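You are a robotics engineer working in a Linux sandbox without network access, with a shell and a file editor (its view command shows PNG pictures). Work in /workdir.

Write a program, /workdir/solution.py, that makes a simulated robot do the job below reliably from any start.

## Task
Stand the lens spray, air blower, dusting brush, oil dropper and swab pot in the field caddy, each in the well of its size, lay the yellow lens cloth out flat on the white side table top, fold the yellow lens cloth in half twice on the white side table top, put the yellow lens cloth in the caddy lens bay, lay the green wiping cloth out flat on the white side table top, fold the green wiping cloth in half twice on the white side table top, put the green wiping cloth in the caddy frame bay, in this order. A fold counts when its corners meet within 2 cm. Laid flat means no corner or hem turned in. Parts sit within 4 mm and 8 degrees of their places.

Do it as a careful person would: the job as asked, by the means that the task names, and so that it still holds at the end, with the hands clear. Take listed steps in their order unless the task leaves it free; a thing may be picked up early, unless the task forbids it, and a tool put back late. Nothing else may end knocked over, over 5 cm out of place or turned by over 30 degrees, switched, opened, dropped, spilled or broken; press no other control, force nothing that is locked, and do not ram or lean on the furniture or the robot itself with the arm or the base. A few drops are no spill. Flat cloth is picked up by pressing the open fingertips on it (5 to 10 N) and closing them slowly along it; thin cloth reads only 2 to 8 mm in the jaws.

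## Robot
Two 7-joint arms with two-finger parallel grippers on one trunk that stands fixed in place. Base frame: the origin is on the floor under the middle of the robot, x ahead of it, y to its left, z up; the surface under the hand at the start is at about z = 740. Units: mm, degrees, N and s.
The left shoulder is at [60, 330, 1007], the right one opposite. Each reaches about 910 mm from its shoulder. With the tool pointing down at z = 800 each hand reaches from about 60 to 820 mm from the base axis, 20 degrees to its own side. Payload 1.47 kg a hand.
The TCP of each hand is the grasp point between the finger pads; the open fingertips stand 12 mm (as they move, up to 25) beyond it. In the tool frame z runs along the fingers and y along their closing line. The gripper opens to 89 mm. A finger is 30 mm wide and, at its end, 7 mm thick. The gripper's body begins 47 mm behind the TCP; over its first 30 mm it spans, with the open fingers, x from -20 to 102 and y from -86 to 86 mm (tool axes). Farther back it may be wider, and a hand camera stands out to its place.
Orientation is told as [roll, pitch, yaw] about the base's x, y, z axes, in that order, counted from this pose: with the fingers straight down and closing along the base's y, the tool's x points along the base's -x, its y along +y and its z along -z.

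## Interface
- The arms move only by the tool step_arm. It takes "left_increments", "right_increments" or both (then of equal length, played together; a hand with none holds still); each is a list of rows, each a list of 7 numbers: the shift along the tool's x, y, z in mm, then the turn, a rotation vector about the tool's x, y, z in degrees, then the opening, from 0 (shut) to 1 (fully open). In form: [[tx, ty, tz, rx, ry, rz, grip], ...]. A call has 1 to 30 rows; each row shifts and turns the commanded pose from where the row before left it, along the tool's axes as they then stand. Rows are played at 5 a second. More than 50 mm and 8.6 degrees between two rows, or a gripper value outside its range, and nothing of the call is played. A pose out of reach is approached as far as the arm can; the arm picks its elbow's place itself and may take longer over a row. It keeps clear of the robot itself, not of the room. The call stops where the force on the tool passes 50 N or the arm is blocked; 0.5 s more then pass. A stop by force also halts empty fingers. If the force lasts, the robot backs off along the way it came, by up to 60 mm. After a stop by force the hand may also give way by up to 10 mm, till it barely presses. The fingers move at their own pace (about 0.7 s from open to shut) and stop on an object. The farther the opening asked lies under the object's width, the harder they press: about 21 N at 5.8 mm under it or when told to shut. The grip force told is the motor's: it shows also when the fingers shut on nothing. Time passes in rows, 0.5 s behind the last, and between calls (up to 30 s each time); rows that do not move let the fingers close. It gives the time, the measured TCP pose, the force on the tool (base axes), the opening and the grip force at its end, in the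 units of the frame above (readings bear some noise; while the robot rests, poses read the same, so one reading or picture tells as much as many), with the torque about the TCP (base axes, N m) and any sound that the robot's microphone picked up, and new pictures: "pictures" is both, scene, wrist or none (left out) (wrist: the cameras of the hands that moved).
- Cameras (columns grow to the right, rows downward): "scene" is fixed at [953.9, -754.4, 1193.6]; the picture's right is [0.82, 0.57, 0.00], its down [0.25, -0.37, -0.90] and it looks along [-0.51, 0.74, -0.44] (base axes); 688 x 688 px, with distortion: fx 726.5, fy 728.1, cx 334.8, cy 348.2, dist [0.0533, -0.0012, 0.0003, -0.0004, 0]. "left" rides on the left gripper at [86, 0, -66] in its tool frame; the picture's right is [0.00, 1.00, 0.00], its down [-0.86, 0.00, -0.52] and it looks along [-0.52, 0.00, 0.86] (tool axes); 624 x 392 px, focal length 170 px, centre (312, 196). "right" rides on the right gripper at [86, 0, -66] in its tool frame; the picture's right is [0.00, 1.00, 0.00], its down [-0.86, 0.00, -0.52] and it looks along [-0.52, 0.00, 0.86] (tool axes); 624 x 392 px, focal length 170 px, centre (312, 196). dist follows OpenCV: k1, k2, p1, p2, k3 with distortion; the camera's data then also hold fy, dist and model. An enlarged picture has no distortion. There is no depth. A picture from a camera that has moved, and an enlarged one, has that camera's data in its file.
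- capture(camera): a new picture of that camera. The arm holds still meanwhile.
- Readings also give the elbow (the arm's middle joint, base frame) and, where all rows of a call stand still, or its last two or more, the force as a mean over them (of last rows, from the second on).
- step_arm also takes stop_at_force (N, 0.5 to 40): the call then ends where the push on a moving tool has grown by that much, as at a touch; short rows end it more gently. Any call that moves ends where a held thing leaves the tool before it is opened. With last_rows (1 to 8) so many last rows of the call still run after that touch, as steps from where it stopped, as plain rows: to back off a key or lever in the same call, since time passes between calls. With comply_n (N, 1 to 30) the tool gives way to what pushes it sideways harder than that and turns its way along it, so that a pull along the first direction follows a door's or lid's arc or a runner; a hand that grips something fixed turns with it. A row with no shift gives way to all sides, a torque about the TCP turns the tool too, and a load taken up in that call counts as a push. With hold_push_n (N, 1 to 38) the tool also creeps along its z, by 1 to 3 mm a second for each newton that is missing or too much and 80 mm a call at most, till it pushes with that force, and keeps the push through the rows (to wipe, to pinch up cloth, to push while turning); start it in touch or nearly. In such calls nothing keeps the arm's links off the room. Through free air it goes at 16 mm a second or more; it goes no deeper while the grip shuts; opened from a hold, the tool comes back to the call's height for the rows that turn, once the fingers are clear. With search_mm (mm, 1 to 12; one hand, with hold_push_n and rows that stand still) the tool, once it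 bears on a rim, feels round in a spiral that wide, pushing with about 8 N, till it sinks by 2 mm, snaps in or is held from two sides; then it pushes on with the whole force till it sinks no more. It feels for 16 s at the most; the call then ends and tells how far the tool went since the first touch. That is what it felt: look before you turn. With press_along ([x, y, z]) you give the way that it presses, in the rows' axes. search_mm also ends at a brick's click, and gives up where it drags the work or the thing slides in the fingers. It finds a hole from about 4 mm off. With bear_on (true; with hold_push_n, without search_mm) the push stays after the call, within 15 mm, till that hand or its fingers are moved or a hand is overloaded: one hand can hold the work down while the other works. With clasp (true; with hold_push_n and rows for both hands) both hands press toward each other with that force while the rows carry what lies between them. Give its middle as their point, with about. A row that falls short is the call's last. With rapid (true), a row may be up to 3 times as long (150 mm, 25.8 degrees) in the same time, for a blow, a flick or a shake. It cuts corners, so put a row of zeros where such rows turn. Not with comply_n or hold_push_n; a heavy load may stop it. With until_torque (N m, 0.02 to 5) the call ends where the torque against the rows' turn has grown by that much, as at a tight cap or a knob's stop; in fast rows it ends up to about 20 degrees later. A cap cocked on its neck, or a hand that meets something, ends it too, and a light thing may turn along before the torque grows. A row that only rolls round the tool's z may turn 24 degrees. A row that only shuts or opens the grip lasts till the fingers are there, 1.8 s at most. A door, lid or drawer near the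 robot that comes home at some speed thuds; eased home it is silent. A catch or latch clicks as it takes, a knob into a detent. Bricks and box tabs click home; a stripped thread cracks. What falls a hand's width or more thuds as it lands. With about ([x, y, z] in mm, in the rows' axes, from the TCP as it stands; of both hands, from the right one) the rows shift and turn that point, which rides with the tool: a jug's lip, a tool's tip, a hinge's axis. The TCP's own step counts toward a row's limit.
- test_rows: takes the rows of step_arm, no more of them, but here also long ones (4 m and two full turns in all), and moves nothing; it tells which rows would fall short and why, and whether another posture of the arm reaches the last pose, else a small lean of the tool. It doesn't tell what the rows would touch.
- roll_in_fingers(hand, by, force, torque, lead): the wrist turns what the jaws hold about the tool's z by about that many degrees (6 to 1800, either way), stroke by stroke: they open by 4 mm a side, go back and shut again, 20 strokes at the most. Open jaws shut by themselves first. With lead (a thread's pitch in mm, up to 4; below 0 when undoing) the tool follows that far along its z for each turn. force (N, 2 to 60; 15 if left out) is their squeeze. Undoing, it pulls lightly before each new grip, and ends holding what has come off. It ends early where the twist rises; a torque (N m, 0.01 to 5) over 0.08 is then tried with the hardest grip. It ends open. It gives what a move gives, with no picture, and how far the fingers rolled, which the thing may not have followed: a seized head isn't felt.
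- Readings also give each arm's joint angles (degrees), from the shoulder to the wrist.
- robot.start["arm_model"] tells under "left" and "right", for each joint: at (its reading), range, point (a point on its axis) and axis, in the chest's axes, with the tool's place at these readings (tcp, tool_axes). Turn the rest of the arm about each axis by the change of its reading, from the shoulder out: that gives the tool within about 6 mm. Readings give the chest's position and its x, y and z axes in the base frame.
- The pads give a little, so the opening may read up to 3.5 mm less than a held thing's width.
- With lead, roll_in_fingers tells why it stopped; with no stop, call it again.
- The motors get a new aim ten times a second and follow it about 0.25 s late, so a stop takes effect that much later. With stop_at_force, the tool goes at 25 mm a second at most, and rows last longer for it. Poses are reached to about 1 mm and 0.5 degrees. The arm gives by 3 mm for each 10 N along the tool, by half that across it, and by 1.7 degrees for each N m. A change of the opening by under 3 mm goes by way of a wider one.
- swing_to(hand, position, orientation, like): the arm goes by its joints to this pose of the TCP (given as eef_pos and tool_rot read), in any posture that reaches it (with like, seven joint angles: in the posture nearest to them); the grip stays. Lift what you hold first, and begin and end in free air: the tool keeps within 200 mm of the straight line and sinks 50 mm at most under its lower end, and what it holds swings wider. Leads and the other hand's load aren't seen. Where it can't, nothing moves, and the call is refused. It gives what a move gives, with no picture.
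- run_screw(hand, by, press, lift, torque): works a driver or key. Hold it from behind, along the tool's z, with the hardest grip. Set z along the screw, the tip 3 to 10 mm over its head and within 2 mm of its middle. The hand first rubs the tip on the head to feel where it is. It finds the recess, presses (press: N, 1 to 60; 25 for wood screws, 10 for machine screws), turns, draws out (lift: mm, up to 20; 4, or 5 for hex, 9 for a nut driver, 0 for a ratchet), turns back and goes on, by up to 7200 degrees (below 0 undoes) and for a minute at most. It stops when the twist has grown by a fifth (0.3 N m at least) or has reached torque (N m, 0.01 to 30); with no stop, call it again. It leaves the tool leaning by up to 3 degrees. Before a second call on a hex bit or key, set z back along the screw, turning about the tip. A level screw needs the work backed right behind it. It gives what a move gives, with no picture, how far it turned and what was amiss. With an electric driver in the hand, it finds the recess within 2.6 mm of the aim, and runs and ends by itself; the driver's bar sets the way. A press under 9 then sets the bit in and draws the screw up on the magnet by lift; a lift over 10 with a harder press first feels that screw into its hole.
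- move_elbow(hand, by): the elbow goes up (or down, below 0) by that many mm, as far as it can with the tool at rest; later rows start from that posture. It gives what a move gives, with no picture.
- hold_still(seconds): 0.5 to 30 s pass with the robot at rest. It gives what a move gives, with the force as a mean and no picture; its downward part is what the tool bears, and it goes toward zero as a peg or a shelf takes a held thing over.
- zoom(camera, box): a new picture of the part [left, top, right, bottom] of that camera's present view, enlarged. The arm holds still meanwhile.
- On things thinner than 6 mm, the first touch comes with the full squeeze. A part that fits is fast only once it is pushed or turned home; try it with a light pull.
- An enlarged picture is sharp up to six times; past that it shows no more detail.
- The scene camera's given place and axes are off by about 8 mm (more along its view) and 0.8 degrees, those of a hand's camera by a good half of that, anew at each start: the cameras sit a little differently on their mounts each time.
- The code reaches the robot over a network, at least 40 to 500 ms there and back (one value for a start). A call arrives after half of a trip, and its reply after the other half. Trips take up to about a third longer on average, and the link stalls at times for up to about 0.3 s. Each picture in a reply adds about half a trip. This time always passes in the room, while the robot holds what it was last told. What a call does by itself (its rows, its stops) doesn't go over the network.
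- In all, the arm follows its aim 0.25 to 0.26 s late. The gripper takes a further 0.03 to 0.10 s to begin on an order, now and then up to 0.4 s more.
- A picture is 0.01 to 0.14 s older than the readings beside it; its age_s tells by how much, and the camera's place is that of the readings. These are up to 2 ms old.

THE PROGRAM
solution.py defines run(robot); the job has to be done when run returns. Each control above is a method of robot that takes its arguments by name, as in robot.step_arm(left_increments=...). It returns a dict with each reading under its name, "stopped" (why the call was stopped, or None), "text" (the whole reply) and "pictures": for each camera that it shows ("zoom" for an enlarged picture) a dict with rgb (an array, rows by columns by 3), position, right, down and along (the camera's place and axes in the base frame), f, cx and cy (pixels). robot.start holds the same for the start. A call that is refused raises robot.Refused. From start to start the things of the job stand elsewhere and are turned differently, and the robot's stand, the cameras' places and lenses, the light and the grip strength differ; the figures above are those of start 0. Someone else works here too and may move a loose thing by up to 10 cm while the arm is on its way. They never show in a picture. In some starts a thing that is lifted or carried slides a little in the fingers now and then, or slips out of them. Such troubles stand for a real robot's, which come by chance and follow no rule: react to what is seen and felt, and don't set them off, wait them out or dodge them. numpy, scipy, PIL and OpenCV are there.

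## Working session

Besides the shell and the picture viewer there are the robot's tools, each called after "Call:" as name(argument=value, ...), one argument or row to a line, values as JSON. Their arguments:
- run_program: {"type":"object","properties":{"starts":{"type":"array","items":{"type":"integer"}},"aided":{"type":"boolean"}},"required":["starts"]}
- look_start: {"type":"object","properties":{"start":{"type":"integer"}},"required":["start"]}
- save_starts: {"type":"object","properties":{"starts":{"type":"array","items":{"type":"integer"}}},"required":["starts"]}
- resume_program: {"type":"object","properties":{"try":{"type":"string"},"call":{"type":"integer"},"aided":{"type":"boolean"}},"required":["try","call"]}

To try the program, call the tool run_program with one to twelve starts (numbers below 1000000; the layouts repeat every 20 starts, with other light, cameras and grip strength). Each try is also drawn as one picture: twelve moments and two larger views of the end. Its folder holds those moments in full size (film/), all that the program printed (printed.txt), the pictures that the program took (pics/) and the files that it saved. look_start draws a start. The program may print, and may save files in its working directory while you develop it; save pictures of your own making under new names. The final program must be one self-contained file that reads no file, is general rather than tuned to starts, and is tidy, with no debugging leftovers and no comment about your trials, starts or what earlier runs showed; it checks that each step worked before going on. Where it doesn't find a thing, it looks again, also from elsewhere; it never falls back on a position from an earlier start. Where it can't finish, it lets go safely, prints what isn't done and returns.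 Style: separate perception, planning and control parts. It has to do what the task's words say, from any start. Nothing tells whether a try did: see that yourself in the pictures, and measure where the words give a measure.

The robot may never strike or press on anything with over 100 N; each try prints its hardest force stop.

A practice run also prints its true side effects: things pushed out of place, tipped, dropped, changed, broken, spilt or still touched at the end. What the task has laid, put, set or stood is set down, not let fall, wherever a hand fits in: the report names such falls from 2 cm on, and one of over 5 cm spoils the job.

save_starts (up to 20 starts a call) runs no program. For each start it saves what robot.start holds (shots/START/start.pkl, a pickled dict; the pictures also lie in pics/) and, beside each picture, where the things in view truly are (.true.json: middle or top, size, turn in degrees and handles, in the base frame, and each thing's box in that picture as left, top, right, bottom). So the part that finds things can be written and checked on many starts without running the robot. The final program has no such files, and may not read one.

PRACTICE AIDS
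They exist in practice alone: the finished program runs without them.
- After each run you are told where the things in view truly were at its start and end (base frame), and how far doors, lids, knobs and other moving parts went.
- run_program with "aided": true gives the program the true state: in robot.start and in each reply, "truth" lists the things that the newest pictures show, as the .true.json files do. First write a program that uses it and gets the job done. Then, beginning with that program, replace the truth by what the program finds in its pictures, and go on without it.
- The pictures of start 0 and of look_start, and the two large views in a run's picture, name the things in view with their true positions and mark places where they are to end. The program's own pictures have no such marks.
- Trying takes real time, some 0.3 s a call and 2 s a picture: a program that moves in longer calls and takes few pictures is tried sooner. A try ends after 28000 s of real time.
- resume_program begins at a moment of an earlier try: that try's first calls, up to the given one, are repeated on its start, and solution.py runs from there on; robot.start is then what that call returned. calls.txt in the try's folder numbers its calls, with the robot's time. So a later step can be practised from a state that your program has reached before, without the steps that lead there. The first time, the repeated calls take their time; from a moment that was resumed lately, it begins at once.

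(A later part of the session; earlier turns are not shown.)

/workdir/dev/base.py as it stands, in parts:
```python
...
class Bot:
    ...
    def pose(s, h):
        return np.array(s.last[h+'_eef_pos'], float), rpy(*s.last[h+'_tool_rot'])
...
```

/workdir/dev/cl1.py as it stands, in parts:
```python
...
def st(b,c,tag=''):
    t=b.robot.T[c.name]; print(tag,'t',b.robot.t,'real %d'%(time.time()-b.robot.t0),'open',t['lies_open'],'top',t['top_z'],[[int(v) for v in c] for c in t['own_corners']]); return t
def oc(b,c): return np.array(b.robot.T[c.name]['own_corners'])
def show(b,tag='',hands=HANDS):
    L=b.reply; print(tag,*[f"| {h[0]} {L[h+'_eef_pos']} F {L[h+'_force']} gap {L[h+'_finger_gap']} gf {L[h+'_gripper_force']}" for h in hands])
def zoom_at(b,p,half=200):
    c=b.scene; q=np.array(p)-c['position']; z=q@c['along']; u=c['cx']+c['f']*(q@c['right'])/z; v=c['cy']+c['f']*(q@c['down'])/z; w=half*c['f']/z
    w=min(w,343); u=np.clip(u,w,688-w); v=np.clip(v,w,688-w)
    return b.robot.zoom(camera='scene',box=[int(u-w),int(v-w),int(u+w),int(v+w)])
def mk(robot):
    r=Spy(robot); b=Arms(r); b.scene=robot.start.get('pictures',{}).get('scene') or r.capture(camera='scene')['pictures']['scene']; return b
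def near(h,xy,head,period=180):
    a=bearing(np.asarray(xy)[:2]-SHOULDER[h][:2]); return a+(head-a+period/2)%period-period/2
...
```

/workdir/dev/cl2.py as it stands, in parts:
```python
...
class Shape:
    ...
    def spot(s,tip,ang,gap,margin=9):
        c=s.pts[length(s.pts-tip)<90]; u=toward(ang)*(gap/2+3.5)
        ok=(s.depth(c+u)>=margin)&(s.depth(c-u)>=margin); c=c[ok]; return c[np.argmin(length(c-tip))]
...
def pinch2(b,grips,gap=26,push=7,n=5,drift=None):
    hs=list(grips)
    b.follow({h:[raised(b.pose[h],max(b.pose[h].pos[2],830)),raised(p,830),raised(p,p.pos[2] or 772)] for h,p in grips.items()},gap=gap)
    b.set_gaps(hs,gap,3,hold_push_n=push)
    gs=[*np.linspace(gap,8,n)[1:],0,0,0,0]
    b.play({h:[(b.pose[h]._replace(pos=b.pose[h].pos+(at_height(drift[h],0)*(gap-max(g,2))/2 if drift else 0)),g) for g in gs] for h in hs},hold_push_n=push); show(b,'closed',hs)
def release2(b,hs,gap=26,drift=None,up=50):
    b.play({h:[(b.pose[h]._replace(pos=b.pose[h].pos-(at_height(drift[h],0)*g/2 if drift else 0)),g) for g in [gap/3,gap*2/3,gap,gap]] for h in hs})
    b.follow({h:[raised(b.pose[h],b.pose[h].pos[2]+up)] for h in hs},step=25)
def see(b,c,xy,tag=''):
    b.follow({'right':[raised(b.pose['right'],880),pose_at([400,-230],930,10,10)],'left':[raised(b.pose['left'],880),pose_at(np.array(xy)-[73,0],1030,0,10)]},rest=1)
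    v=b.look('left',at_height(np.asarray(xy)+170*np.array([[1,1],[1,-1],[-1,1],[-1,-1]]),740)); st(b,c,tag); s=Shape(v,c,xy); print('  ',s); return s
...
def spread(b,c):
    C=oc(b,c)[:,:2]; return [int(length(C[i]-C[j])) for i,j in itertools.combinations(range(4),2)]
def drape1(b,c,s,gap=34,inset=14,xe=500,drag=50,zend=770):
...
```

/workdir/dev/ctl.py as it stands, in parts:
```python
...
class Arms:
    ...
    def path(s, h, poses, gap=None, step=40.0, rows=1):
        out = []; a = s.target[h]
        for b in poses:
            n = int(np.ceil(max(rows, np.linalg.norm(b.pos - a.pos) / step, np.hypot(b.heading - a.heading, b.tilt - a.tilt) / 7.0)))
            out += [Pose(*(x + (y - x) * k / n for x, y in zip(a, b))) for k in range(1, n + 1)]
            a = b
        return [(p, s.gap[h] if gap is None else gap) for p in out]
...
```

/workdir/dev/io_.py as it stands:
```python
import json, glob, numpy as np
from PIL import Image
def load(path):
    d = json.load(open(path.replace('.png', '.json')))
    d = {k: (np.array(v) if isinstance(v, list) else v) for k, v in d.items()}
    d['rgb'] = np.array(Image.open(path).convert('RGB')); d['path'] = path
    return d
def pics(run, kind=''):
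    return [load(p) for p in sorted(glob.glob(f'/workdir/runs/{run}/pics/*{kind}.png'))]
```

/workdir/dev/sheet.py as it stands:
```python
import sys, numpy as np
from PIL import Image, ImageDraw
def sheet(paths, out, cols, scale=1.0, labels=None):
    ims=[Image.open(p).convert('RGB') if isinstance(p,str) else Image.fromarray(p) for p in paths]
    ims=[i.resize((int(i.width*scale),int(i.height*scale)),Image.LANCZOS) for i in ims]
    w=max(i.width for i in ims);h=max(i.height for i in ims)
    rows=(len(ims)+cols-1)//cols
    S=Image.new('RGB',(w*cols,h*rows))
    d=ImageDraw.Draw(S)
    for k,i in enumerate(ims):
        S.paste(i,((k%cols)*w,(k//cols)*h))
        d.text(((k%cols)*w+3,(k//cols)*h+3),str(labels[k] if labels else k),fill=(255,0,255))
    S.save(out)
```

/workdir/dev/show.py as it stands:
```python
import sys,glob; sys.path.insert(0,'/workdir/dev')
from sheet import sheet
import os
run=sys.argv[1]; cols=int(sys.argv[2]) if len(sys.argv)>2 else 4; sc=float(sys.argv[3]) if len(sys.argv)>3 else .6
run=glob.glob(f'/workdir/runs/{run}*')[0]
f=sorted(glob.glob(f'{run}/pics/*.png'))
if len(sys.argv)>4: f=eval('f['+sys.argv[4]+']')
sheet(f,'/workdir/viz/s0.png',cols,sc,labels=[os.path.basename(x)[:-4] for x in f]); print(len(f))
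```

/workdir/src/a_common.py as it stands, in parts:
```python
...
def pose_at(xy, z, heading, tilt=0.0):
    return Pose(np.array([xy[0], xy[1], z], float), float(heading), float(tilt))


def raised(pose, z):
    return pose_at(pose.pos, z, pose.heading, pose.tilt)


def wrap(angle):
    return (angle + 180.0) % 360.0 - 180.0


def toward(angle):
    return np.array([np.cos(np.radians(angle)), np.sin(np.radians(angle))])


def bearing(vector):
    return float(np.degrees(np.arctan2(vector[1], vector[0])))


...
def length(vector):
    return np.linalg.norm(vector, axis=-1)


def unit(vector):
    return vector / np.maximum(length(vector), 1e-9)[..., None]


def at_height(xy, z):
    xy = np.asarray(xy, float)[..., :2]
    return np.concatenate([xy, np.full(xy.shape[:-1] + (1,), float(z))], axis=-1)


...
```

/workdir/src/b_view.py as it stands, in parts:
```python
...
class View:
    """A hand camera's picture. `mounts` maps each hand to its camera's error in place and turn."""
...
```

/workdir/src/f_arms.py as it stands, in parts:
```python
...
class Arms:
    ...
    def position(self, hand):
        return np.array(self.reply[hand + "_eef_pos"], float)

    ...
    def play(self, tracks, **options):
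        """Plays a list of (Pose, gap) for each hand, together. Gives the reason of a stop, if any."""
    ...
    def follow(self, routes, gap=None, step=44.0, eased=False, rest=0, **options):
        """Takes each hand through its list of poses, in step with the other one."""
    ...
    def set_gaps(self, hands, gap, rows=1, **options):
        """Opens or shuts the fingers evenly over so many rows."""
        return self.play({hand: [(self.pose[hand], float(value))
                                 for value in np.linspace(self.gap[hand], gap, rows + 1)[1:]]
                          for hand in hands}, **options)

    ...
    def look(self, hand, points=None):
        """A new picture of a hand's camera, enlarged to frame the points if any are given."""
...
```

Call:
resume_program(
  try="012_start5",
  call=131,
  aided=true,
)

```text
start 5: the program ran to its end; ended at 274 s after 27 calls; force stops 0; side effects: none; picture: runs/014_start5/film.png
truly, at the start (base frame, mm): dusting brush middle [407.0, 149.0, 785.0], turned 146.0 degrees; lens spray middle [452.0, 12.0, 790.0], turned 65.0 degrees; oil dropper middle [306.0, -47.0, 772.0], turned -72.0 degrees; air blower middle [540.0, 40.0, 799.0], turned -49.0 degrees; swab pot middle [361.0, 44.0, 780.0], turned 62.0 degrees; yellow lens cloth middle [417.0, 313.0, 755.0], its own corners [[340.0, 347.0, 741.0], [391.0, 320.0, 741.0], [497.0, 216.0, 741.0], [355.0, 313.0, 760.0]], 27% lying open; white side table top top [560.0, 98.0, 740.0], turned -90.0 degrees; caddy lens bay top [394.0, -177.0, 744.0], turned -90.0 degrees; green wiping cloth middle [565.0, 322.0, 757.0], its own corners [[598.0, 371.0, 741.0], [621.0, 303.0, 742.0], [605.0, 305.0, 780.0], [471.0, 347.0,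 741.0]], 26% lying open; caddy frame bay top [559.0, -177.0, 744.0], turned -90.0 degrees; field caddy middle [538.0, -177.0, 757.0], turned -90.0 degrees; stub aerial middle [495.0, -349.0, 795.0], turned -90.0 degrees; stub aerial middle [495.0, -393.0, 795.0], turned -90.0 degrees; green key cap middle [333.0, -365.0, 775.0], turned -90.0 degrees; round cell middle [435.0, -415.0, 781.0], turned -90.0 degrees; round cell middle [383.0, -415.0, 781.0], turned -90.0 degrees
truly, at the end (base frame, mm): dusting brush middle [665.0, -118.0, 789.0], turned 101.0 degrees; lens spray middle [665.0, -178.0, 793.0], turned 35.0 degrees; oil dropper middle [665.0, -237.0, 776.0], turned -111.0 degrees; air blower middle [729.0, -134.0, 803.0], turned -90.0 degrees; swab pot middle [729.0, -220.0, 784.0], turned 22.0 degrees; yellow lens cloth middle [458.0, 54.0, 747.0], its own corners [[436.0, 110.0, 741.0], [436.0, 107.0, 744.0], [436.0, 136.0, 760.0], [444.0, 136.0, 758.0]], 27% lying open; white side table top top [560.0, 98.0, 740.0], turned -90.0 degrees; caddy lens bay top [394.0, -177.0, 744.0], turned -90.0 degrees; green wiping cloth middle [565.0, 322.0, 757.0], its own corners [[598.0, 371.0, 741.0], [621.0, 303.0, 742.0], [605.0, 305.0, 780.0], [471.0, 347.0, 741.0]], 26% lying open; caddy frame bay top [559.0, -177.0, 744.0], turned -90.0 degrees; stub aerial middle [495.0, -349.0, 795.0], turned -90.0 degrees; green key cap middle [333.0, -365.0, 775.0], turned -90.0 degrees; stub aerial middle [495.0, -393.0, 795.0], turned -90.0 degrees; round cell middle [383.0, -415.0, 781.0], turned -90.0 degrees; round cell middle [435.0, -415.0, 781.0], turned -90.0 degrees; field caddy middle [538.0, -177.0, 757.0], turned -90.0 degrees
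   > taken
flat t 219.4 real 6 open 0.97 top 750.0 [[575, -44, 741], [325, -43, 741], [327, 205, 745], [575, 198, 741]]
   area 59314 box [247. 248.] hull [[329, 198], [568, 193], [575, 160], [570, -43], [330, -41]]
closed | l [451.9, 184.6, 765.9] F [-1.2, -1.5, 7.2] gap 1.9 gf 28.0 | r [451.3, -31.0, 765.8] F [-0.5, -0.8, 7.1] gap 1.6 gf 27.5
hang t 240.7 real 101 open 0.08 top 885.0 [[338, -45, 757], [337, -42, 757], [332, 207, 762], [334, 199, 762]]
 | l [341.2, 188.4, 897.2] F [0.2, -0.5, 0.4] gap 1.9 gf 27.4 | r [337.6, -34.1, 896.3] F [0.0, 0.4, 0.1] gap 1.6 gf 28.3
fold1 t 251.3 real 158 open 0.5 top 753.0 [[381, -46, 741], [380, -41, 741], [390, 204, 753], [391, 201, 750]]
   area 30311 box [253. 124.] hull [[383, -45], [389, 200], [507, 198], [501, -53]]
[5, 250, 247, 245, 242, 3]
closed | r [492.5, 76.2, 766.3] F [-0.2, 1.0, 7.9] gap 2.8 gf 27.8
hang t 264.9 real 226 open 0.1 top 946.0 [[475, 190, 771], [469, 189, 772], [476, 215, 772], [478, 213, 773]]
 | r [452.2, 202.4, 943.6] F [0.0, 0.4, 0.2] gap 2.8 gf 28.0
fold2 t 274.3 real 307 open 0.27 top 766.0 [[436, 110, 741], [436, 107, 744], [436, 136, 760], [444, 136, 758]]
   area 16194 box [127. 135.] hull [[371, 32], [434, 132], [533, 78], [543, 62], [475, -32]]
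[3, 26, 27, 29, 30, 8]
```

```bash
cd /workdir; python3 dev/show.py 014 4 0.6 '2:'
```

```text
8
```

View /workdir/viz/s0.png

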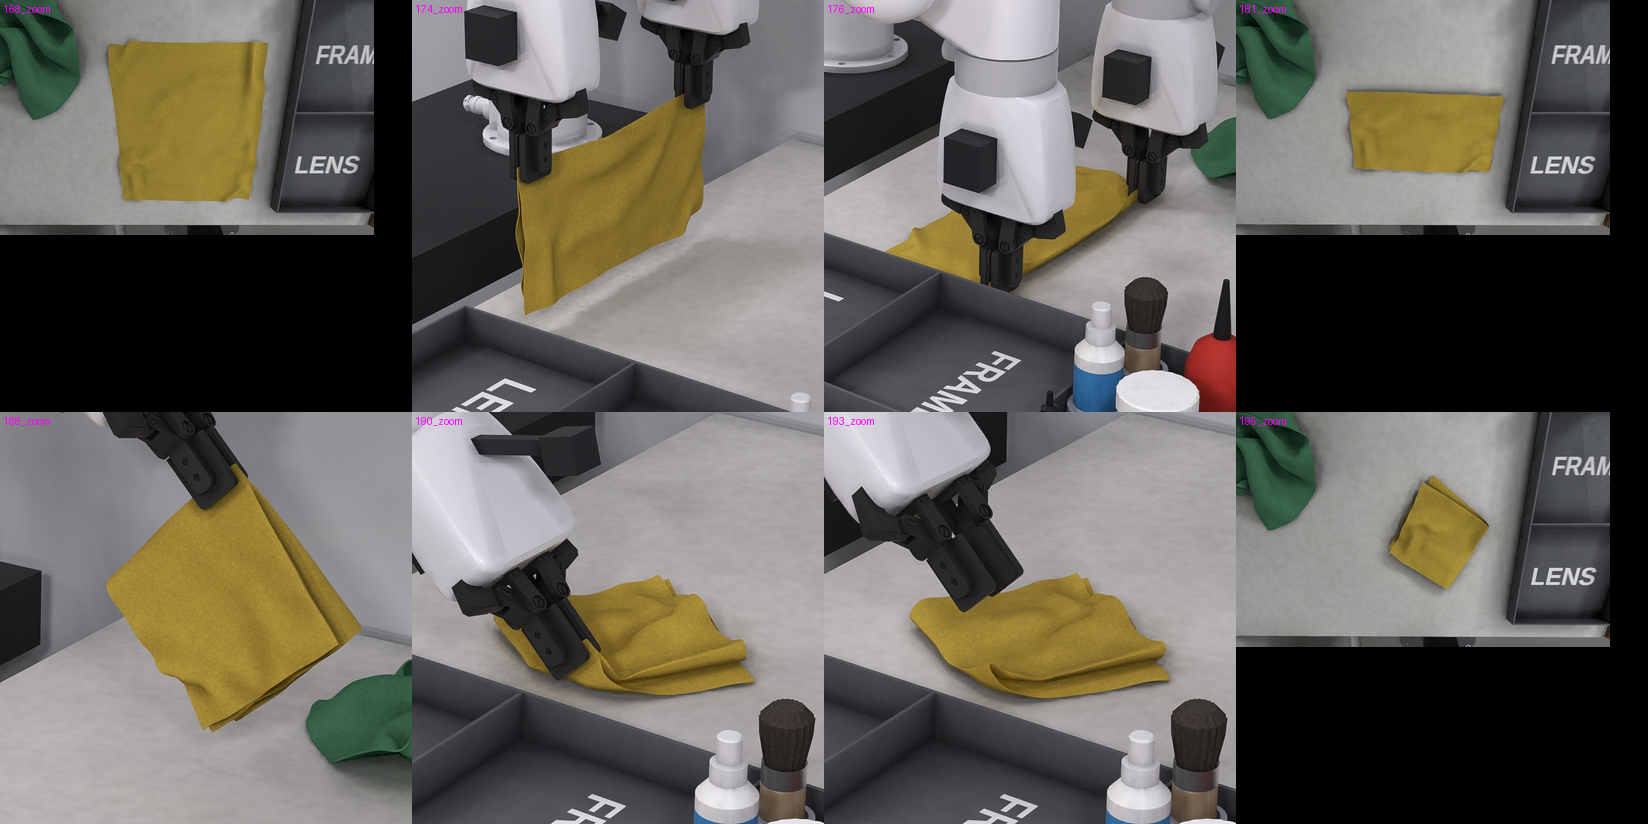

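```bash
cd /workdir; cat >> dev/cl2.py <<'EOF'

def drape2(b,c,s,gap=40,inset=16,tilt=45,push=8,h='right',end=(520,76),H2=90,way=0):
    C=s.box[np.argsort(s.box[:,0])]; e=C[2:].mean(0); u=unit(e-C[:2].mean(0)); H=bearing(u); P=e-u*inset
    if h=='right': b.go('left',pose_at([400,330],1000,0,10))
    pinch2(b,{h:pose_at(P,0,H)},gap=gap,push=push)
    f=toward(way); E=np.array(end,float)
    b.go(h,pose_at(P-u*10,850,H,tilt*.3),pose_at(P-u*40,940,H+(H2-H)*.3,tilt*.8),pose_at(E-f*225,935,H2,tilt),eased=True,step=40,rest=1); st(b,c,'hang'); show(b,'',[h])
    b.go(h,pose_at(E-f*200,918,H2,tilt),pose_at(E-f*150,897,H2,tilt),pose_at(E-f*30,785,H2,tilt),pose_at(E,774,H2,tilt),eased=True,step=35)
    release2(b,[h],20); zoom_at(b,[*E-f*60,770],130)
def apex(b,c,s):
    m=oc(b,c)[:,:2].mean(0); i=np.argmax(length(s.box-m)); a=s.hull[np.argmin(length(s.hull-s.box[i]))]; return a,unit(s.box[(i+2)%4]-s.box[i])
EOF
cat > solution.py <<'EOF'
import sys; sys.path.insert(0,'/workdir/dev')
from cl2 import *
def run(robot):
    b = mk(robot); h='right'
    s=see(b,Y,[440,76],'flat')
    drape1(b,Y,s)
    s=see(b,Y,[440,76],'fold1'); print(spread(b,Y))
    drape2(b,Y,s)
    s=see(b,Y,[440,76],'fold2'); print(spread(b,Y))
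    b.go('left',pose_at([400,330],1000,0,10))
    a,u=apex(b,Y,s); H=near(h,a,bearing(-u)); P=s.spot(a,H+90,30,8); print(a,u,H,P)
    pinch2(b,{h:pose_at(P,0,H)},gap=30,push=8)
    b.go(h,pose_at(P+u*20,850,H),pose_at(P+u*20,920,H),eased=True,rest=2); st(b,Y,'hang b'); zoom_at(b,[*P+u*50,850],130)
    b.go(h,pose_at(P+u*120,900,H),pose_at(P+u*70,870,H),pose_at(P,772,H),eased=True); release2(b,[h],30)
    s=see(b,Y,[440,76],'back'); print(spread(b,Y))
    b.go('left',pose_at([400,330],1000,0,10))
    a,u=apex(b,Y,s); H=near(h,a,bearing(u)+90); P=s.spot(a,H+90,28,8); print(a,u,H,P)
    pinch2(b,{h:pose_at(P,0,H)},gap=28,push=8)
    B=np.array([394,-177.]); way=min([45,135,-45,-135],key=lambda w:abs(wrap(w-bearing(-u)+10))); f=toward(way); H2=H+wrap(way-bearing(-u)); E=B+f*62
    b.go(h,pose_at(P+u*20,850,H),pose_at(P+u*20,950,H),pose_at(E-f*170,950,H2),eased=True,rest=2); st(b,Y,'hang a'); zoom_at(b,[*E-f*120,830],150)
    b.go(h,pose_at(E-f*145,915,H2),pose_at(E-f*110,890,H2),pose_at(E-f*20,795,H2),pose_at(E,778,H2),eased=True,step=30); zoom_at(b,[*B,770],130)
    release2(b,[h],28); b.go(h,pose_at(B-[73,0],960,0,10)); b.look(h,at_height([B-100,B+100],744)); zoom_at(b,[*B,770],130); st(b,Y,'bay'); print(spread(b,Y))
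EOF
```

```text
(no output)
```

Call:
resume_program(
  try="012_start5",
  call=131,
  aided=true,
)

```text
start 5: the program ran to its end; ended at 326 s after 49 calls; force stops 0; side effects: none; picture: runs/015_start5/film.png
truly, at the start (base frame, mm): dusting brush middle [407.0, 149.0, 785.0], turned 146.0 degrees; lens spray middle [452.0, 12.0, 790.0], turned 65.0 degrees; oil dropper middle [306.0, -47.0, 772.0], turned -72.0 degrees; air blower middle [540.0, 40.0, 799.0], turned -49.0 degrees; swab pot middle [361.0, 44.0, 780.0], turned 62.0 degrees; yellow lens cloth middle [417.0, 313.0, 755.0], its own corners [[340.0, 347.0, 741.0], [391.0, 320.0, 741.0], [497.0, 216.0, 741.0], [355.0, 313.0, 760.0]], 27% lying open; white side table top top [560.0, 98.0, 740.0], turned -90.0 degrees; caddy lens bay top [394.0, -177.0, 744.0], turned -90.0 degrees; green wiping cloth middle [565.0, 322.0, 757.0], its own corners [[598.0, 371.0, 741.0], [621.0, 303.0, 742.0], [605.0, 305.0, 780.0], [471.0, 347.0, 741.0]], 26% lying open; caddy frame bay top [559.0, -177.0, 744.0], turned -90.0 degrees; field caddy middle [538.0, -177.0, 757.0], turned -90.0 degrees; stub aerial middle [495.0, -349.0, 795.0], turned -90.0 degrees; stub aerial middle [495.0, -393.0, 795.0], turned -90.0 degrees; green key cap middle [333.0, -365.0, 775.0], turned -90.0 degrees; round cell middle [435.0, -415.0, 781.0], turned -90.0 degrees; round cell middle [383.0, -415.0, 781.0], turned -90.0 degrees
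truly, at the end (base frame, mm): dusting brush middle [665.0, -118.0, 789.0], turned 101.0 degrees; lens spray middle [665.0, -178.0, 793.0], turned 35.0 degrees; oil dropper middle [665.0, -237.0, 776.0], turned -111.0 degrees; air blower middle [729.0, -134.0, 803.0], turned -90.0 degrees; swab pot middle [729.0, -220.0, 784.0], turned 22.0 degrees; yellow lens cloth middle [396.0, -162.0, 760.0], its own corners [[316.0, -152.0, 745.0], [339.0, -242.0, 745.0], [331.0, -100.0, 749.0], [388.0, -51.0, 769.0]], 31% lying open; white side table top top [560.0, 98.0, 740.0], turned -90.0 degrees; caddy lens bay top [394.0, -177.0, 744.0], turned -90.0 degrees; green wiping cloth middle [565.0, 322.0, 757.0], its own corners [[598.0, 371.0, 741.0], [621.0, 303.0, 742.0], [605.0, 305.0, 780.0], [471.0, 347.0, 741.0]], 26% lying open; caddy frame bay top [559.0, -177.0, 744.0], turned -90.0 degrees; green key cap middle [333.0, -365.0, 775.0], turned -90.0 degrees; stub aerial middle [495.0, -349.0, 795.0], turned -90.0 degrees; red key cap middle [333.0, -415.0, 775.0], turned -90.0 degrees; round cell middle [383.0, -415.0, 781.0], turned -90.0 degrees; field caddy middle [538.0, -177.0, 757.0], turned -90.0 degrees; round cell middle [435.0, -415.0, 781.0], turned -90.0 degrees
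   > taken
flat t 219.4 real 5 open 0.97 top 750.0 [[575, -44, 741], [325, -43, 741], [327, 205, 745], [575, 198, 741]]
   area 59314 box [247. 248.] hull [[329, 198], [568, 193], [575, 160], [570, -43], [330, -41]]
closed | l [451.9, 184.6, 765.9] F [-1.2, -1.5, 7.2] gap 1.9 gf 28.0 | r [451.3, -31.0, 765.8] F [-0.5, -0.8, 7.1] gap 1.6 gf 27.5
hang t 240.7 real 82 open 0.08 top 885.0 [[338, -45, 757], [337, -42, 757], [332, 207, 762], [334, 199, 762]]
 | l [341.2, 188.4, 897.2] F [0.2, -0.5, 0.4] gap 1.9 gf 27.4 | r [337.6, -34.1, 896.3] F [0.0, 0.4, 0.1] gap 1.6 gf 28.3
fold1 t 251.3 real 140 open 0.5 top 753.0 [[381, -46, 741], [380, -41, 741], [390, 204, 753], [391, 201, 750]]
   area 30311 box [253. 124.] hull [[383, -45], [389, 200], [507, 198], [501, -53]]
[5, 250, 247, 245, 242, 3]
closed | r [492.5, 76.2, 766.3] F [-0.2, 1.0, 7.9] gap 2.8 gf 27.8
hang t 266.5 real 226 open 0.1 top 934.0 [[304, 99, 758], [306, 93, 761], [279, 98, 760], [281, 102, 761]]
 | r [294.5, 74.3, 930.9] F [0.1, -0.5, -0.5] gap 2.5 gf 27.6
fold2 t 281.6 real 305 open 0.27 top 767.0 [[374, 75, 742], [382, 74, 741], [374, 66, 754], [372, 76, 752]]
   area 16044 box [132. 130.] hull [[374, 64], [433, 163], [448, 172], [538, 100], [478, 0]]
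[8, 9, 2, 11, 10, 10]
[538. 100.] [-0.98 -0.2 ] 11.492033172849531 [515.  99.]
closed | r [518.0, 99.2, 767.2] F [-0.2, -1.2, 7.6] gap 1.8 gf 17.1
hang b t 293.3 real 359 open 0.15 top 899.0 [[478, 100, 741], [489, 93, 741], [449, 103, 777], [473, 118, 742]]
back t 302.9 real 403 open 0.21 top 793.0 [[457, 98, 740], [451, 87, 741], [409, 145, 743], [420, 104, 746]]
   area 12694 box [121. 147.] hull [[411, 140], [446, 171], [477, 155], [535, 96], [537, 56], [472, 31], [421, 45]]
[12, 67, 37, 71, 35, 42]
[537.  56.] [-0.99  0.15] 81.49022601386662 [513.  64.]
closed | r [513.3, 65.2, 768.1] F [-0.5, -0.9, 8.3] gap 2.0 gf 18.4
hang a t 317.0 real 464 open 0.16 top 927.0 [[304, -120, 784], [260, -135, 840], [288, -62, 747], [362, -51, 744]]
bay t 325.4 real 509 open 0.31 top 793.0 [[316, -152, 745], [339, -242, 745], [331, -100, 749], [388, -51, 769]]
[92, 54, 124, 142, 197, 75]
```

```bash
cd /workdir; python3 dev/show.py 015 4 0.6 '5:'; cut -c1-170 runs/015_start5/printed.txt | head -22
```

```text
9
   > taken
flat t 219.4 real 5 open 0.97 top 750.0 [[575, -44, 741], [325, -43, 741], [327, 205, 745], [575, 198, 741]]
   area 59314 box [247. 248.] hull [[329, 198], [568, 193], [575, 160], [570, -43], [330, -41]]
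closed | l [451.9, 184.6, 765.9] F [-1.2, -1.5, 7.2] gap 1.9 gf 28.0 | r [451.3, -31.0, 765.8] F [-0.5, -0.8, 7.1] gap 1.6 gf 27.5
hang t 240.7 real 82 open 0.08 top 885.0 [[338, -45, 757], [337, -42, 757], [332, 207, 762], [334, 199, 762]]
 | l [341.2, 188.4, 897.2] F [0.2, -0.5, 0.4] gap 1.9 gf 27.4 | r [337.6, -34.1, 896.3] F [0.0, 0.4, 0.1] gap 1.6 gf 28.3
fold1 t 251.3 real 140 open 0.5 top 753.0 [[381, -46, 741], [380, -41, 741], [390, 204, 753], [391, 201, 750]]
   area 30311 box [253. 124.] hull [[383, -45], [389, 200], [507, 198], [501, -53]]
[5, 250, 247, 245, 242, 3]
closed | r [492.5, 76.2, 766.3] F [-0.2, 1.0, 7.9] gap 2.8 gf 27.8
hang t 266.5 real 226 open 0.1 top 934.0 [[304, 99, 758], [306, 93, 761], [279, 98, 760], [281, 102, 761]]
 | r [294.5, 74.3, 930.9] F [0.1, -0.5, -0.5] gap 2.5 gf 27.6
fold2 t 281.6 real 305 open 0.27 top 767.0 [[374, 75, 742], [382, 74, 741], [374, 66, 754], [372, 76, 752]]
   area 16044 box [132. 130.] hull [[374, 64], [433, 163], [448, 172], [538, 100], [478, 0]]
[8, 9, 2, 11, 10, 10]
[538. 100.] [-0.98 -0.2 ] 11.492033172849531 [515.  99.]
closed | r [518.0, 99.2, 767.2] F [-0.2, -1.2, 7.6] gap 1.8 gf 17.1
hang b t 293.3 real 359 open 0.15 top 899.0 [[478, 100, 741], [489, 93, 741], [449, 103, 777], [473, 118, 742]]
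back t 302.9 real 403 open 0.21 top 793.0 [[457, 98, 740], [451, 87, 741], [409, 145, 743], [420, 104, 746]]
   area 12694 box [121. 147.] hull [[411, 140], [446, 171], [477, 155], [535, 96], [537, 56], [472, 31], [421, 45]]
[12, 67, 37, 71, 35, 42]
[537.  56.] [-0.99  0.15] 81.49022601386662 [513.  64.]
```

View /workdir/viz/s0.png

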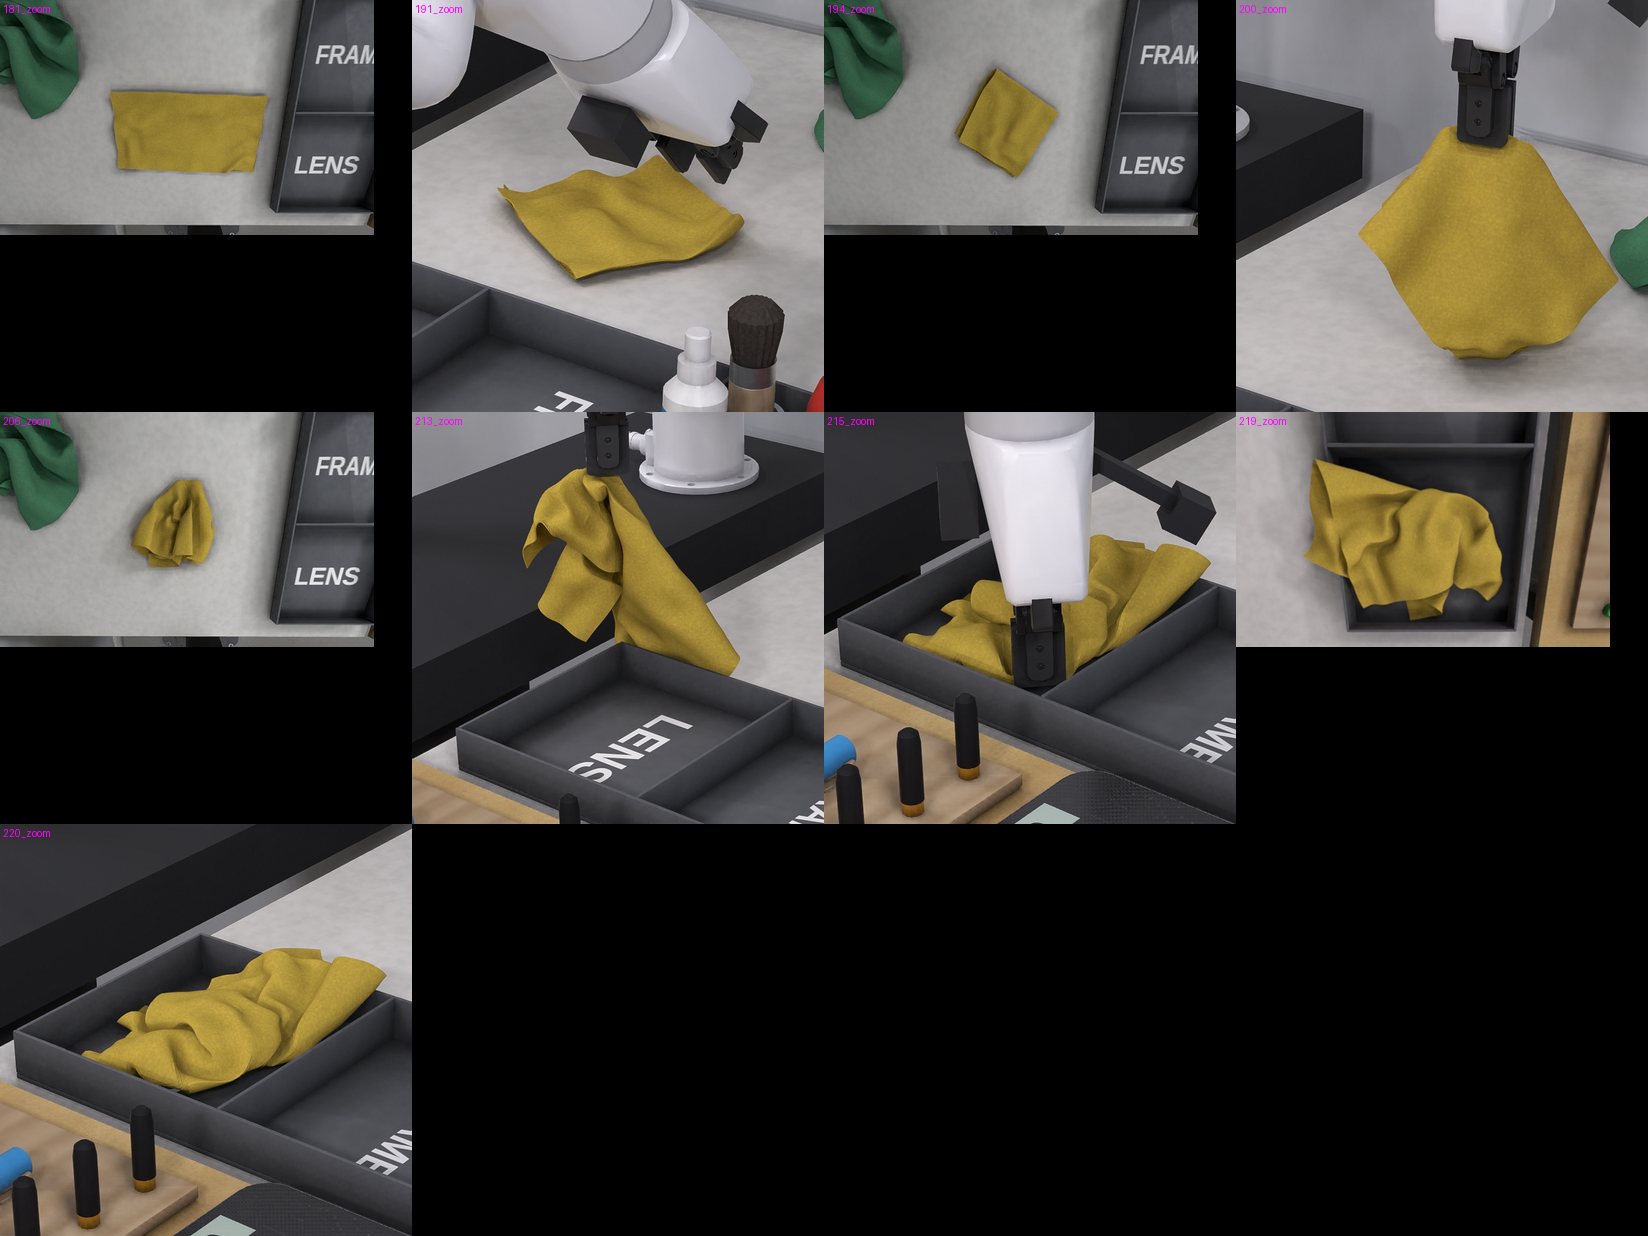

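```bash
cd /workdir; grep -n "281\.\|280\.\|279\." runs/015_start5/calls.txt; cat >> dev/cl2.py <<'EOF'

def carry(b,c,s,B,gap=46,inner=30,push=3,tilt=0,h='right',H2=-137,endf=62,pat=False):
    a,u=apex(b,c,s); H=H2+wrap(bearing(-u)+47); P=a+u*(inner-gap/2); print(a,u,H,P)
    b.follow({h:[raised(b.pose[h],900),pose_at(P,850,H,tilt),pose_at(P,774,H,tilt)],'left':[pose_at([400,330],1000,0,10)]*3},gap=gap)
    b.set_gaps([h],gap,3,hold_push_n=push); show(b,'on',[h]); zoom_at(b,[*P,770],90)
    p=b.pose[h]; b.play({h:[(p._replace(pos=p.pos+at_height(u,0)*(gap-max(g,4))/2),g) for g in [*np.linspace(gap,8,6)[1:],0,0,0,0]]}); show(b,'closed',[h]); zoom_at(b,[*P,770],90)
    f=toward(-47); E=B+f*endf; P=b.pose[h].pos[:2]
    b.go(h,pose_at(P+u*40,850,H,tilt),pose_at(P+u*100,945,H,tilt),pose_at(E-f*225,945,H2,tilt),eased=True,rest=1); st(b,c,'hang a'); zoom_at(b,[*E-f*190,850],150); show(b,'',[h])
    b.go(h,pose_at(E-f*200,925,H2,tilt),pose_at(E-f*150,903,H2,tilt),pose_at(E-f*20,790,H2,tilt),pose_at(E,778,H2,tilt),eased=True,step=30); zoom_at(b,[*B,770],130)
    release2(b,[h],16); zoom_at(b,[*B,770],130); st(b,c,'bay'); print(spread(b,c))
    if pat:
        b.go(h,pose_at(E-f*5,830,H2),gap=0); b.go(h,pose_at(E+f*8,770,H2),stop_at_force=5); show(b,'pat',[h]); b.robot.hold_still(seconds=1); b.go(h,raised(b.pose[h],860)); zoom_at(b,[*B,770],130); st(b,c,'pat')
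    b.go(h,pose_at(B-73*toward(H2),960,H2,10)); b.look(h,at_height([B-100,B+100],744))
EOF
cat > solution.py <<'EOF'
import sys; sys.path.insert(0,'/workdir/dev')
from cl2 import *
def run(robot):
    b = mk(robot); h='right'
    s=see(b,Y,[440,76],'fold2'); print(spread(b,Y))
    carry(b,Y,s,np.array([559,-177.]),pat=True)
EOF
python3 - <<'EOF'
import sys; sys.path.insert(0,'/workdir/dev')
from cl2 import *
from io_ import *
import pickle
for s in (5,4,0):
    R=pickle.load(open(f'/workdir/shots/{s}/start.pkl','rb'))
    v=View(R['pictures']['left'],'left',R,{h:np.zeros(6) for h in HANDS})
    print(s,Shape(v,Y,[450,320],z=752),Shape(v,G,[560,320],z=752))
EOF
```

```text
155:155 281.6 s step_arm
156:156 281.7 s zoom
5 area 14848 box [106. 205.] hull [[425, 412], [451, 378], [489, 233], [464, 210], [390, 264], [349, 350], [369, 378]] area 15391 box [127. 169.] hull [[473, 351], [553, 389], [583, 376], [623, 346], [623, 262], [592, 239], [541, 255], [488, 304]]
4 area 14855 box [111. 196.] hull [[422, 510], [450, 476], [488, 326], [463, 306], [381, 377], [347, 445], [364, 472]] area 15962 box [143. 154.] hull [[470, 446], [544, 484], [572, 482], [621, 447], [627, 366], [591, 339], [528, 357], [484, 400]]
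0 area 14998 box [110. 200.] hull [[468, 409], [499, 373], [529, 231], [509, 205], [437, 270], [393, 349], [414, 377]] area 16117 box [144. 156.] hull [[519, 345], [585, 380], [623, 381], [672, 345], [676, 260], [640, 237], [572, 261], [533, 302]]
```

Call:
resume_program(
  try="015_start5",
  call=156,
  aided=true,
)

```text
start 5: the program ran to its end; ended at 313 s after 22 calls; force stops 0; side effects: none; picture: runs/016_start5/film.png
truly, at the start (base frame, mm): dusting brush middle [407.0, 149.0, 785.0], turned 146.0 degrees; lens spray middle [452.0, 12.0, 790.0], turned 65.0 degrees; oil dropper middle [306.0, -47.0, 772.0], turned -72.0 degrees; air blower middle [540.0, 40.0, 799.0], turned -49.0 degrees; swab pot middle [361.0, 44.0, 780.0], turned 62.0 degrees; yellow lens cloth middle [417.0, 313.0, 755.0], its own corners [[340.0, 347.0, 741.0], [391.0, 320.0, 741.0], [497.0, 216.0, 741.0], [355.0, 313.0, 760.0]], 27% lying open; white side table top top [560.0, 98.0, 740.0], turned -90.0 degrees; caddy lens bay top [394.0, -177.0, 744.0], turned -90.0 degrees; green wiping cloth middle [565.0, 322.0, 757.0], its own corners [[598.0, 371.0, 741.0], [621.0, 303.0, 742.0], [605.0, 305.0, 780.0], [471.0, 347.0, 741.0]], 26% lying open; caddy frame bay top [559.0, -177.0, 744.0], turned -90.0 degrees; field caddy middle [538.0, -177.0, 757.0], turned -90.0 degrees; stub aerial middle [495.0, -349.0, 795.0], turned -90.0 degrees; stub aerial middle [495.0, -393.0, 795.0], turned -90.0 degrees; green key cap middle [333.0, -365.0, 775.0], turned -90.0 degrees; round cell middle [435.0, -415.0, 781.0], turned -90.0 degrees; round cell middle [383.0, -415.0, 781.0], turned -90.0 degrees
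truly, at the end (base frame, mm): dusting brush middle [665.0, -118.0, 789.0], turned 101.0 degrees; lens spray middle [665.0, -178.0, 793.0], turned 35.0 degrees; oil dropper middle [665.0, -237.0, 776.0], turned -111.0 degrees; air blower middle [729.0, -134.0, 803.0], turned -90.0 degrees; swab pot middle [730.0, -220.0, 784.0], turned 22.0 degrees; yellow lens cloth middle [562.0, -173.0, 747.0], its own corners [[504.0, -108.0, 747.0], [501.0, -113.0, 746.0], [521.0, -105.0, 757.0], [517.0, -105.0, 760.0]], 27% lying open; white side table top top [560.0, 98.0, 740.0], turned -90.0 degrees; caddy lens bay top [394.0, -177.0, 744.0], turned -90.0 degrees; green wiping cloth middle [565.0, 322.0, 757.0], its own corners [[598.0, 371.0, 741.0], [621.0, 303.0, 742.0], [605.0, 305.0, 780.0], [471.0, 347.0, 741.0]], 26% lying open; caddy frame bay top [559.0, -177.0, 744.0], turned -90.0 degrees; field caddy middle [538.0, -177.0, 757.0], turned -90.0 degrees; stub aerial middle [495.0, -349.0, 795.0], turned -90.0 degrees; bench scale middle [645.0, -385.0, 769.0], turned -90.0 degrees; stub aerial middle [495.0, -393.0, 795.0], turned -90.0 degrees; bench scale tare button middle [566.0, -434.0, 779.0], slid to -0.0 (shut 0.0, open 2.0); stub aerial middle [495.0, -437.0, 795.0], turned -90.0 degrees
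truly, parts that move: bench scale tare button slides from 0 (shut) to 2 (open) mm: -0 at the start, -0 to -0 on the way, -0 at the end
   > taken
fold2 t 284.3 real 6 open 0.27 top 767.0 [[374, 75, 742], [382, 74, 741], [374, 66, 754], [372, 76, 752]]
   area 16059 box [132. 129.] hull [[374, 65], [433, 163], [447, 171], [538, 101], [478, 0]]
[8, 9, 2, 11, 10, 10]
[538. 101.] [-0.98 -0.2 ] -78.4470686113911 [531.14  99.6 ]
on | r [532.8, 99.7, 769.9] F [-0.1, 0.5, 0.1] gap 45.9 gf 0.1
closed | r [512.3, 95.2, 770.7] F [-0.4, 0.0, 0.2] gap 2.2 gf 27.5
hang a t 297.6 real 81 open 0.1 top 939.0 [[457, -65, 762], [454, -73, 766], [454, -42, 775], [447, -44, 771]]
 | r [448.0, -57.6, 944.9] F [-0.7, 0.7, 0.0] gap 2.2 gf 27.2
bay t 303.9 real 131 open 0.26 top 765.0 [[504, -108, 747], [500, -113, 746], [521, -105, 757], [517, -105, 761]]
[6, 17, 13, 22, 18, 4]
   stop: stopped in row 2 (right hand): the force on the tool changed by as much as was asked; the commanded pose now lies on the
pat | r [608.7, -227.7, 771.8] F [-1.0, -0.6, 3.7] gap 0.0 gf 21.1
pat t 311.5 real 150 open 0.27 top 765.0 [[504, -108, 747], [501, -113, 746], [521, -105, 757], [517, -105, 760]]
```

```bash
cd /workdir; python3 dev/show.py 016 4 0.55 '1:'
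```

```text
9
```

View /workdir/viz/s0.png

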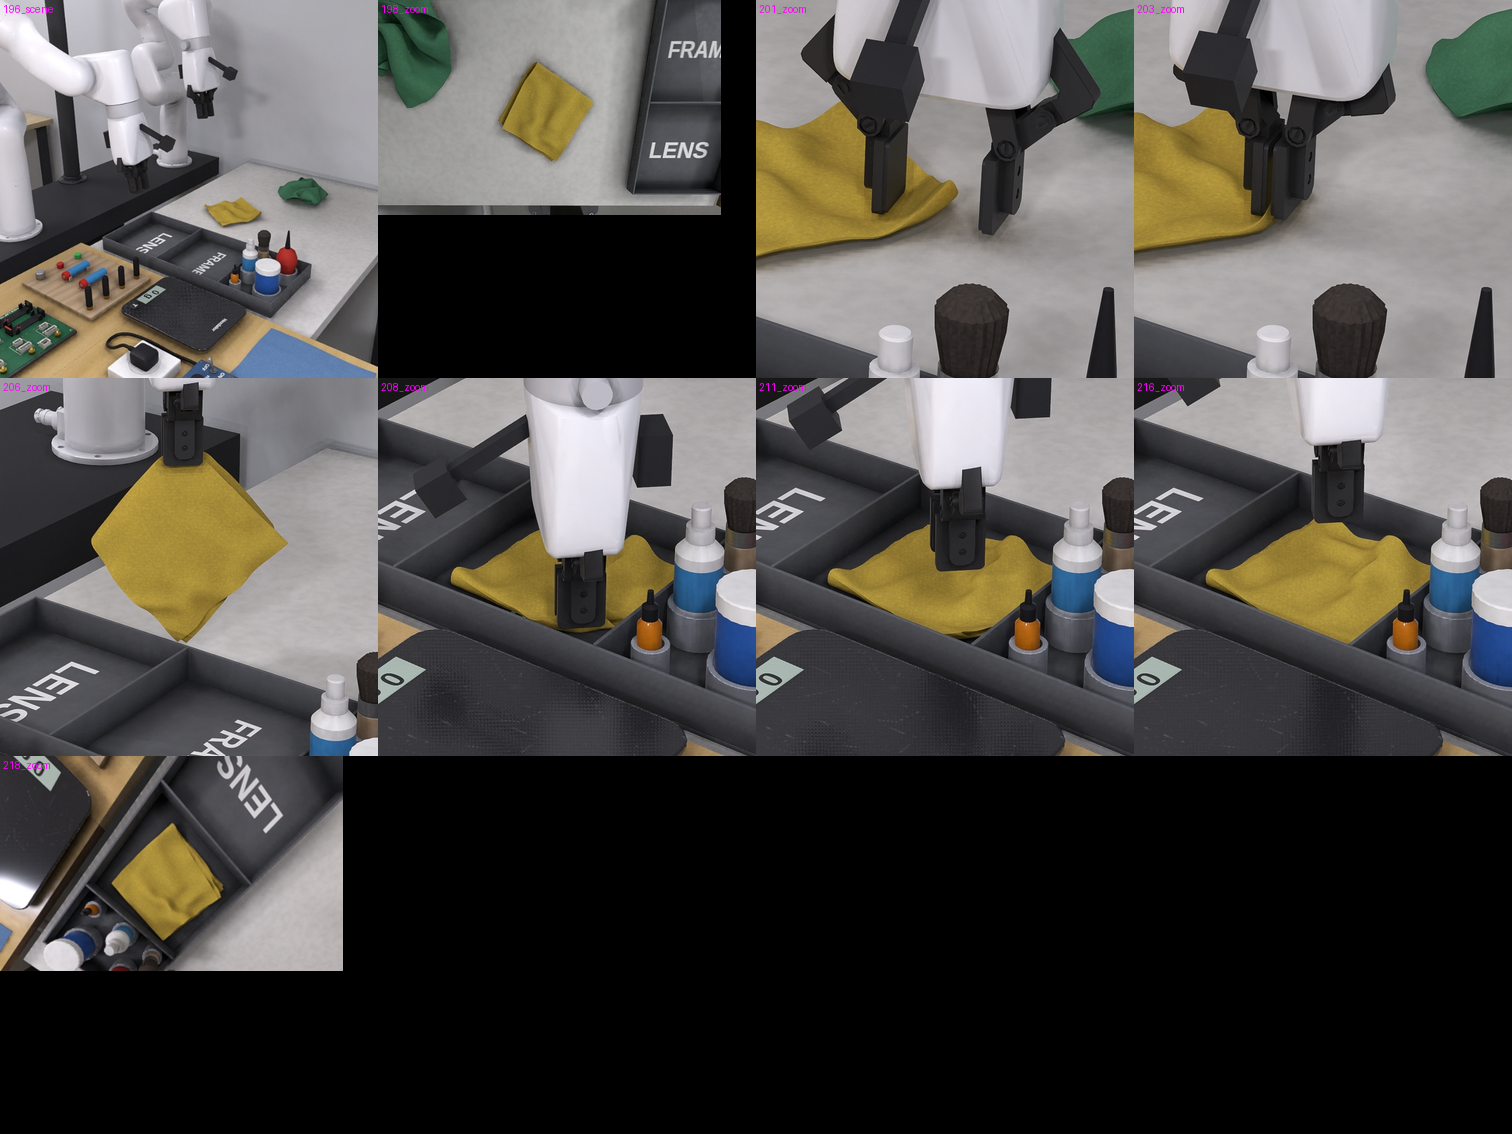

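```bash
cd /workdir; cat >> dev/cl2.py <<'EOF'

def offs(b,c,f,tag):
    C=oc(b,c); n=np.array([-f[1],f[0]]); m=C.mean(0)
    d=max(length(C[i]-C[j]) for i,j in itertools.combinations(range(4),2))
    print(tag,'3d %.0f'%d,'xy',max(spread(b,c)),'f',((C[:,:2]-m[:2])@f).round(),'n',((C[:,:2]-m[:2])@n).round(),'z',C[:,2]-740,'top',b.robot.T[c.name]['top_z'],'len %.0f'%((b.position('right')[:2]-m[:2])@f))
def grab_apex(b,c,s,gap=46,inner=30,H0=-90,h='right',z=770):
    a,u=apex(b,c,s); H=near(h,a,bearing(u)+90); H=H0+(H-H0+90)%180-90; P=a+u*(inner-gap/2)
    b.follow({h:[raised(b.pose[h],900),pose_at(P,850,H),pose_at(P,z,H)],'left':[pose_at([400,380],1000,0,10)]*3},gap=gap,rest=1)
    p=b.pose[h]; b.play({h:[(p._replace(pos=p.pos+at_height(u,0)*(gap-max(g,4))/2),g) for g in [*np.linspace(gap,8,6)[1:],0,0,0,0]]}); show(b,'closed',[h])
    P=b.pose[h].pos[:2]; b.go(h,pose_at(P+u*40,850,H),pose_at(P+u*100,945,H),eased=True)
EOF
cat > solution.py <<'EOF'
import sys; sys.path.insert(0,'/workdir/dev')
from cl2 import *
def run(robot):
    b = mk(robot); h='right'; H=-90
    s=see(b,Y,[440,76],'fold2')
    grab_apex(b,Y,s)
    base=[(200,925),(150,903),(20,786),(0,774)]
    V=[('base',1,base,30,0),('flip',-1,base,30,0),('base',1,base,30,0),
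       ('long flip',-1,[(260,925),(210,900),(90,795),(0,774)],30,0),('fast',1,base,48,0),('slow flip',-1,base,14,0),
       ('tilt+20',1,base,30,20),('tilt-15 flip',-1,base,30,-15),('steep',1,[(170,925),(130,895),(10,790),(0,774)],30,0),('tilt+20 flip',-1,base,30,20)]
    for name,w,path,step,tilt in V:
        f=np.array([w,0.]); E=np.array([540 if w>0 else 340,60.])
        b.go(h,pose_at(b.pose[h].pos[:2]+f*50,860,H,tilt/2),pose_at(E-f*(path[0][0]+15),945,H,tilt),eased=True,rest=1); offs(b,Y,f,'  hang')
        b.go(h,*[pose_at(E-f*d,z,H,tilt) for d,z in path],eased=True,step=step); offs(b,Y,f,name)
        zoom_at(b,[*E-f*60,770],120)
EOF
```

```text
(no output)
```

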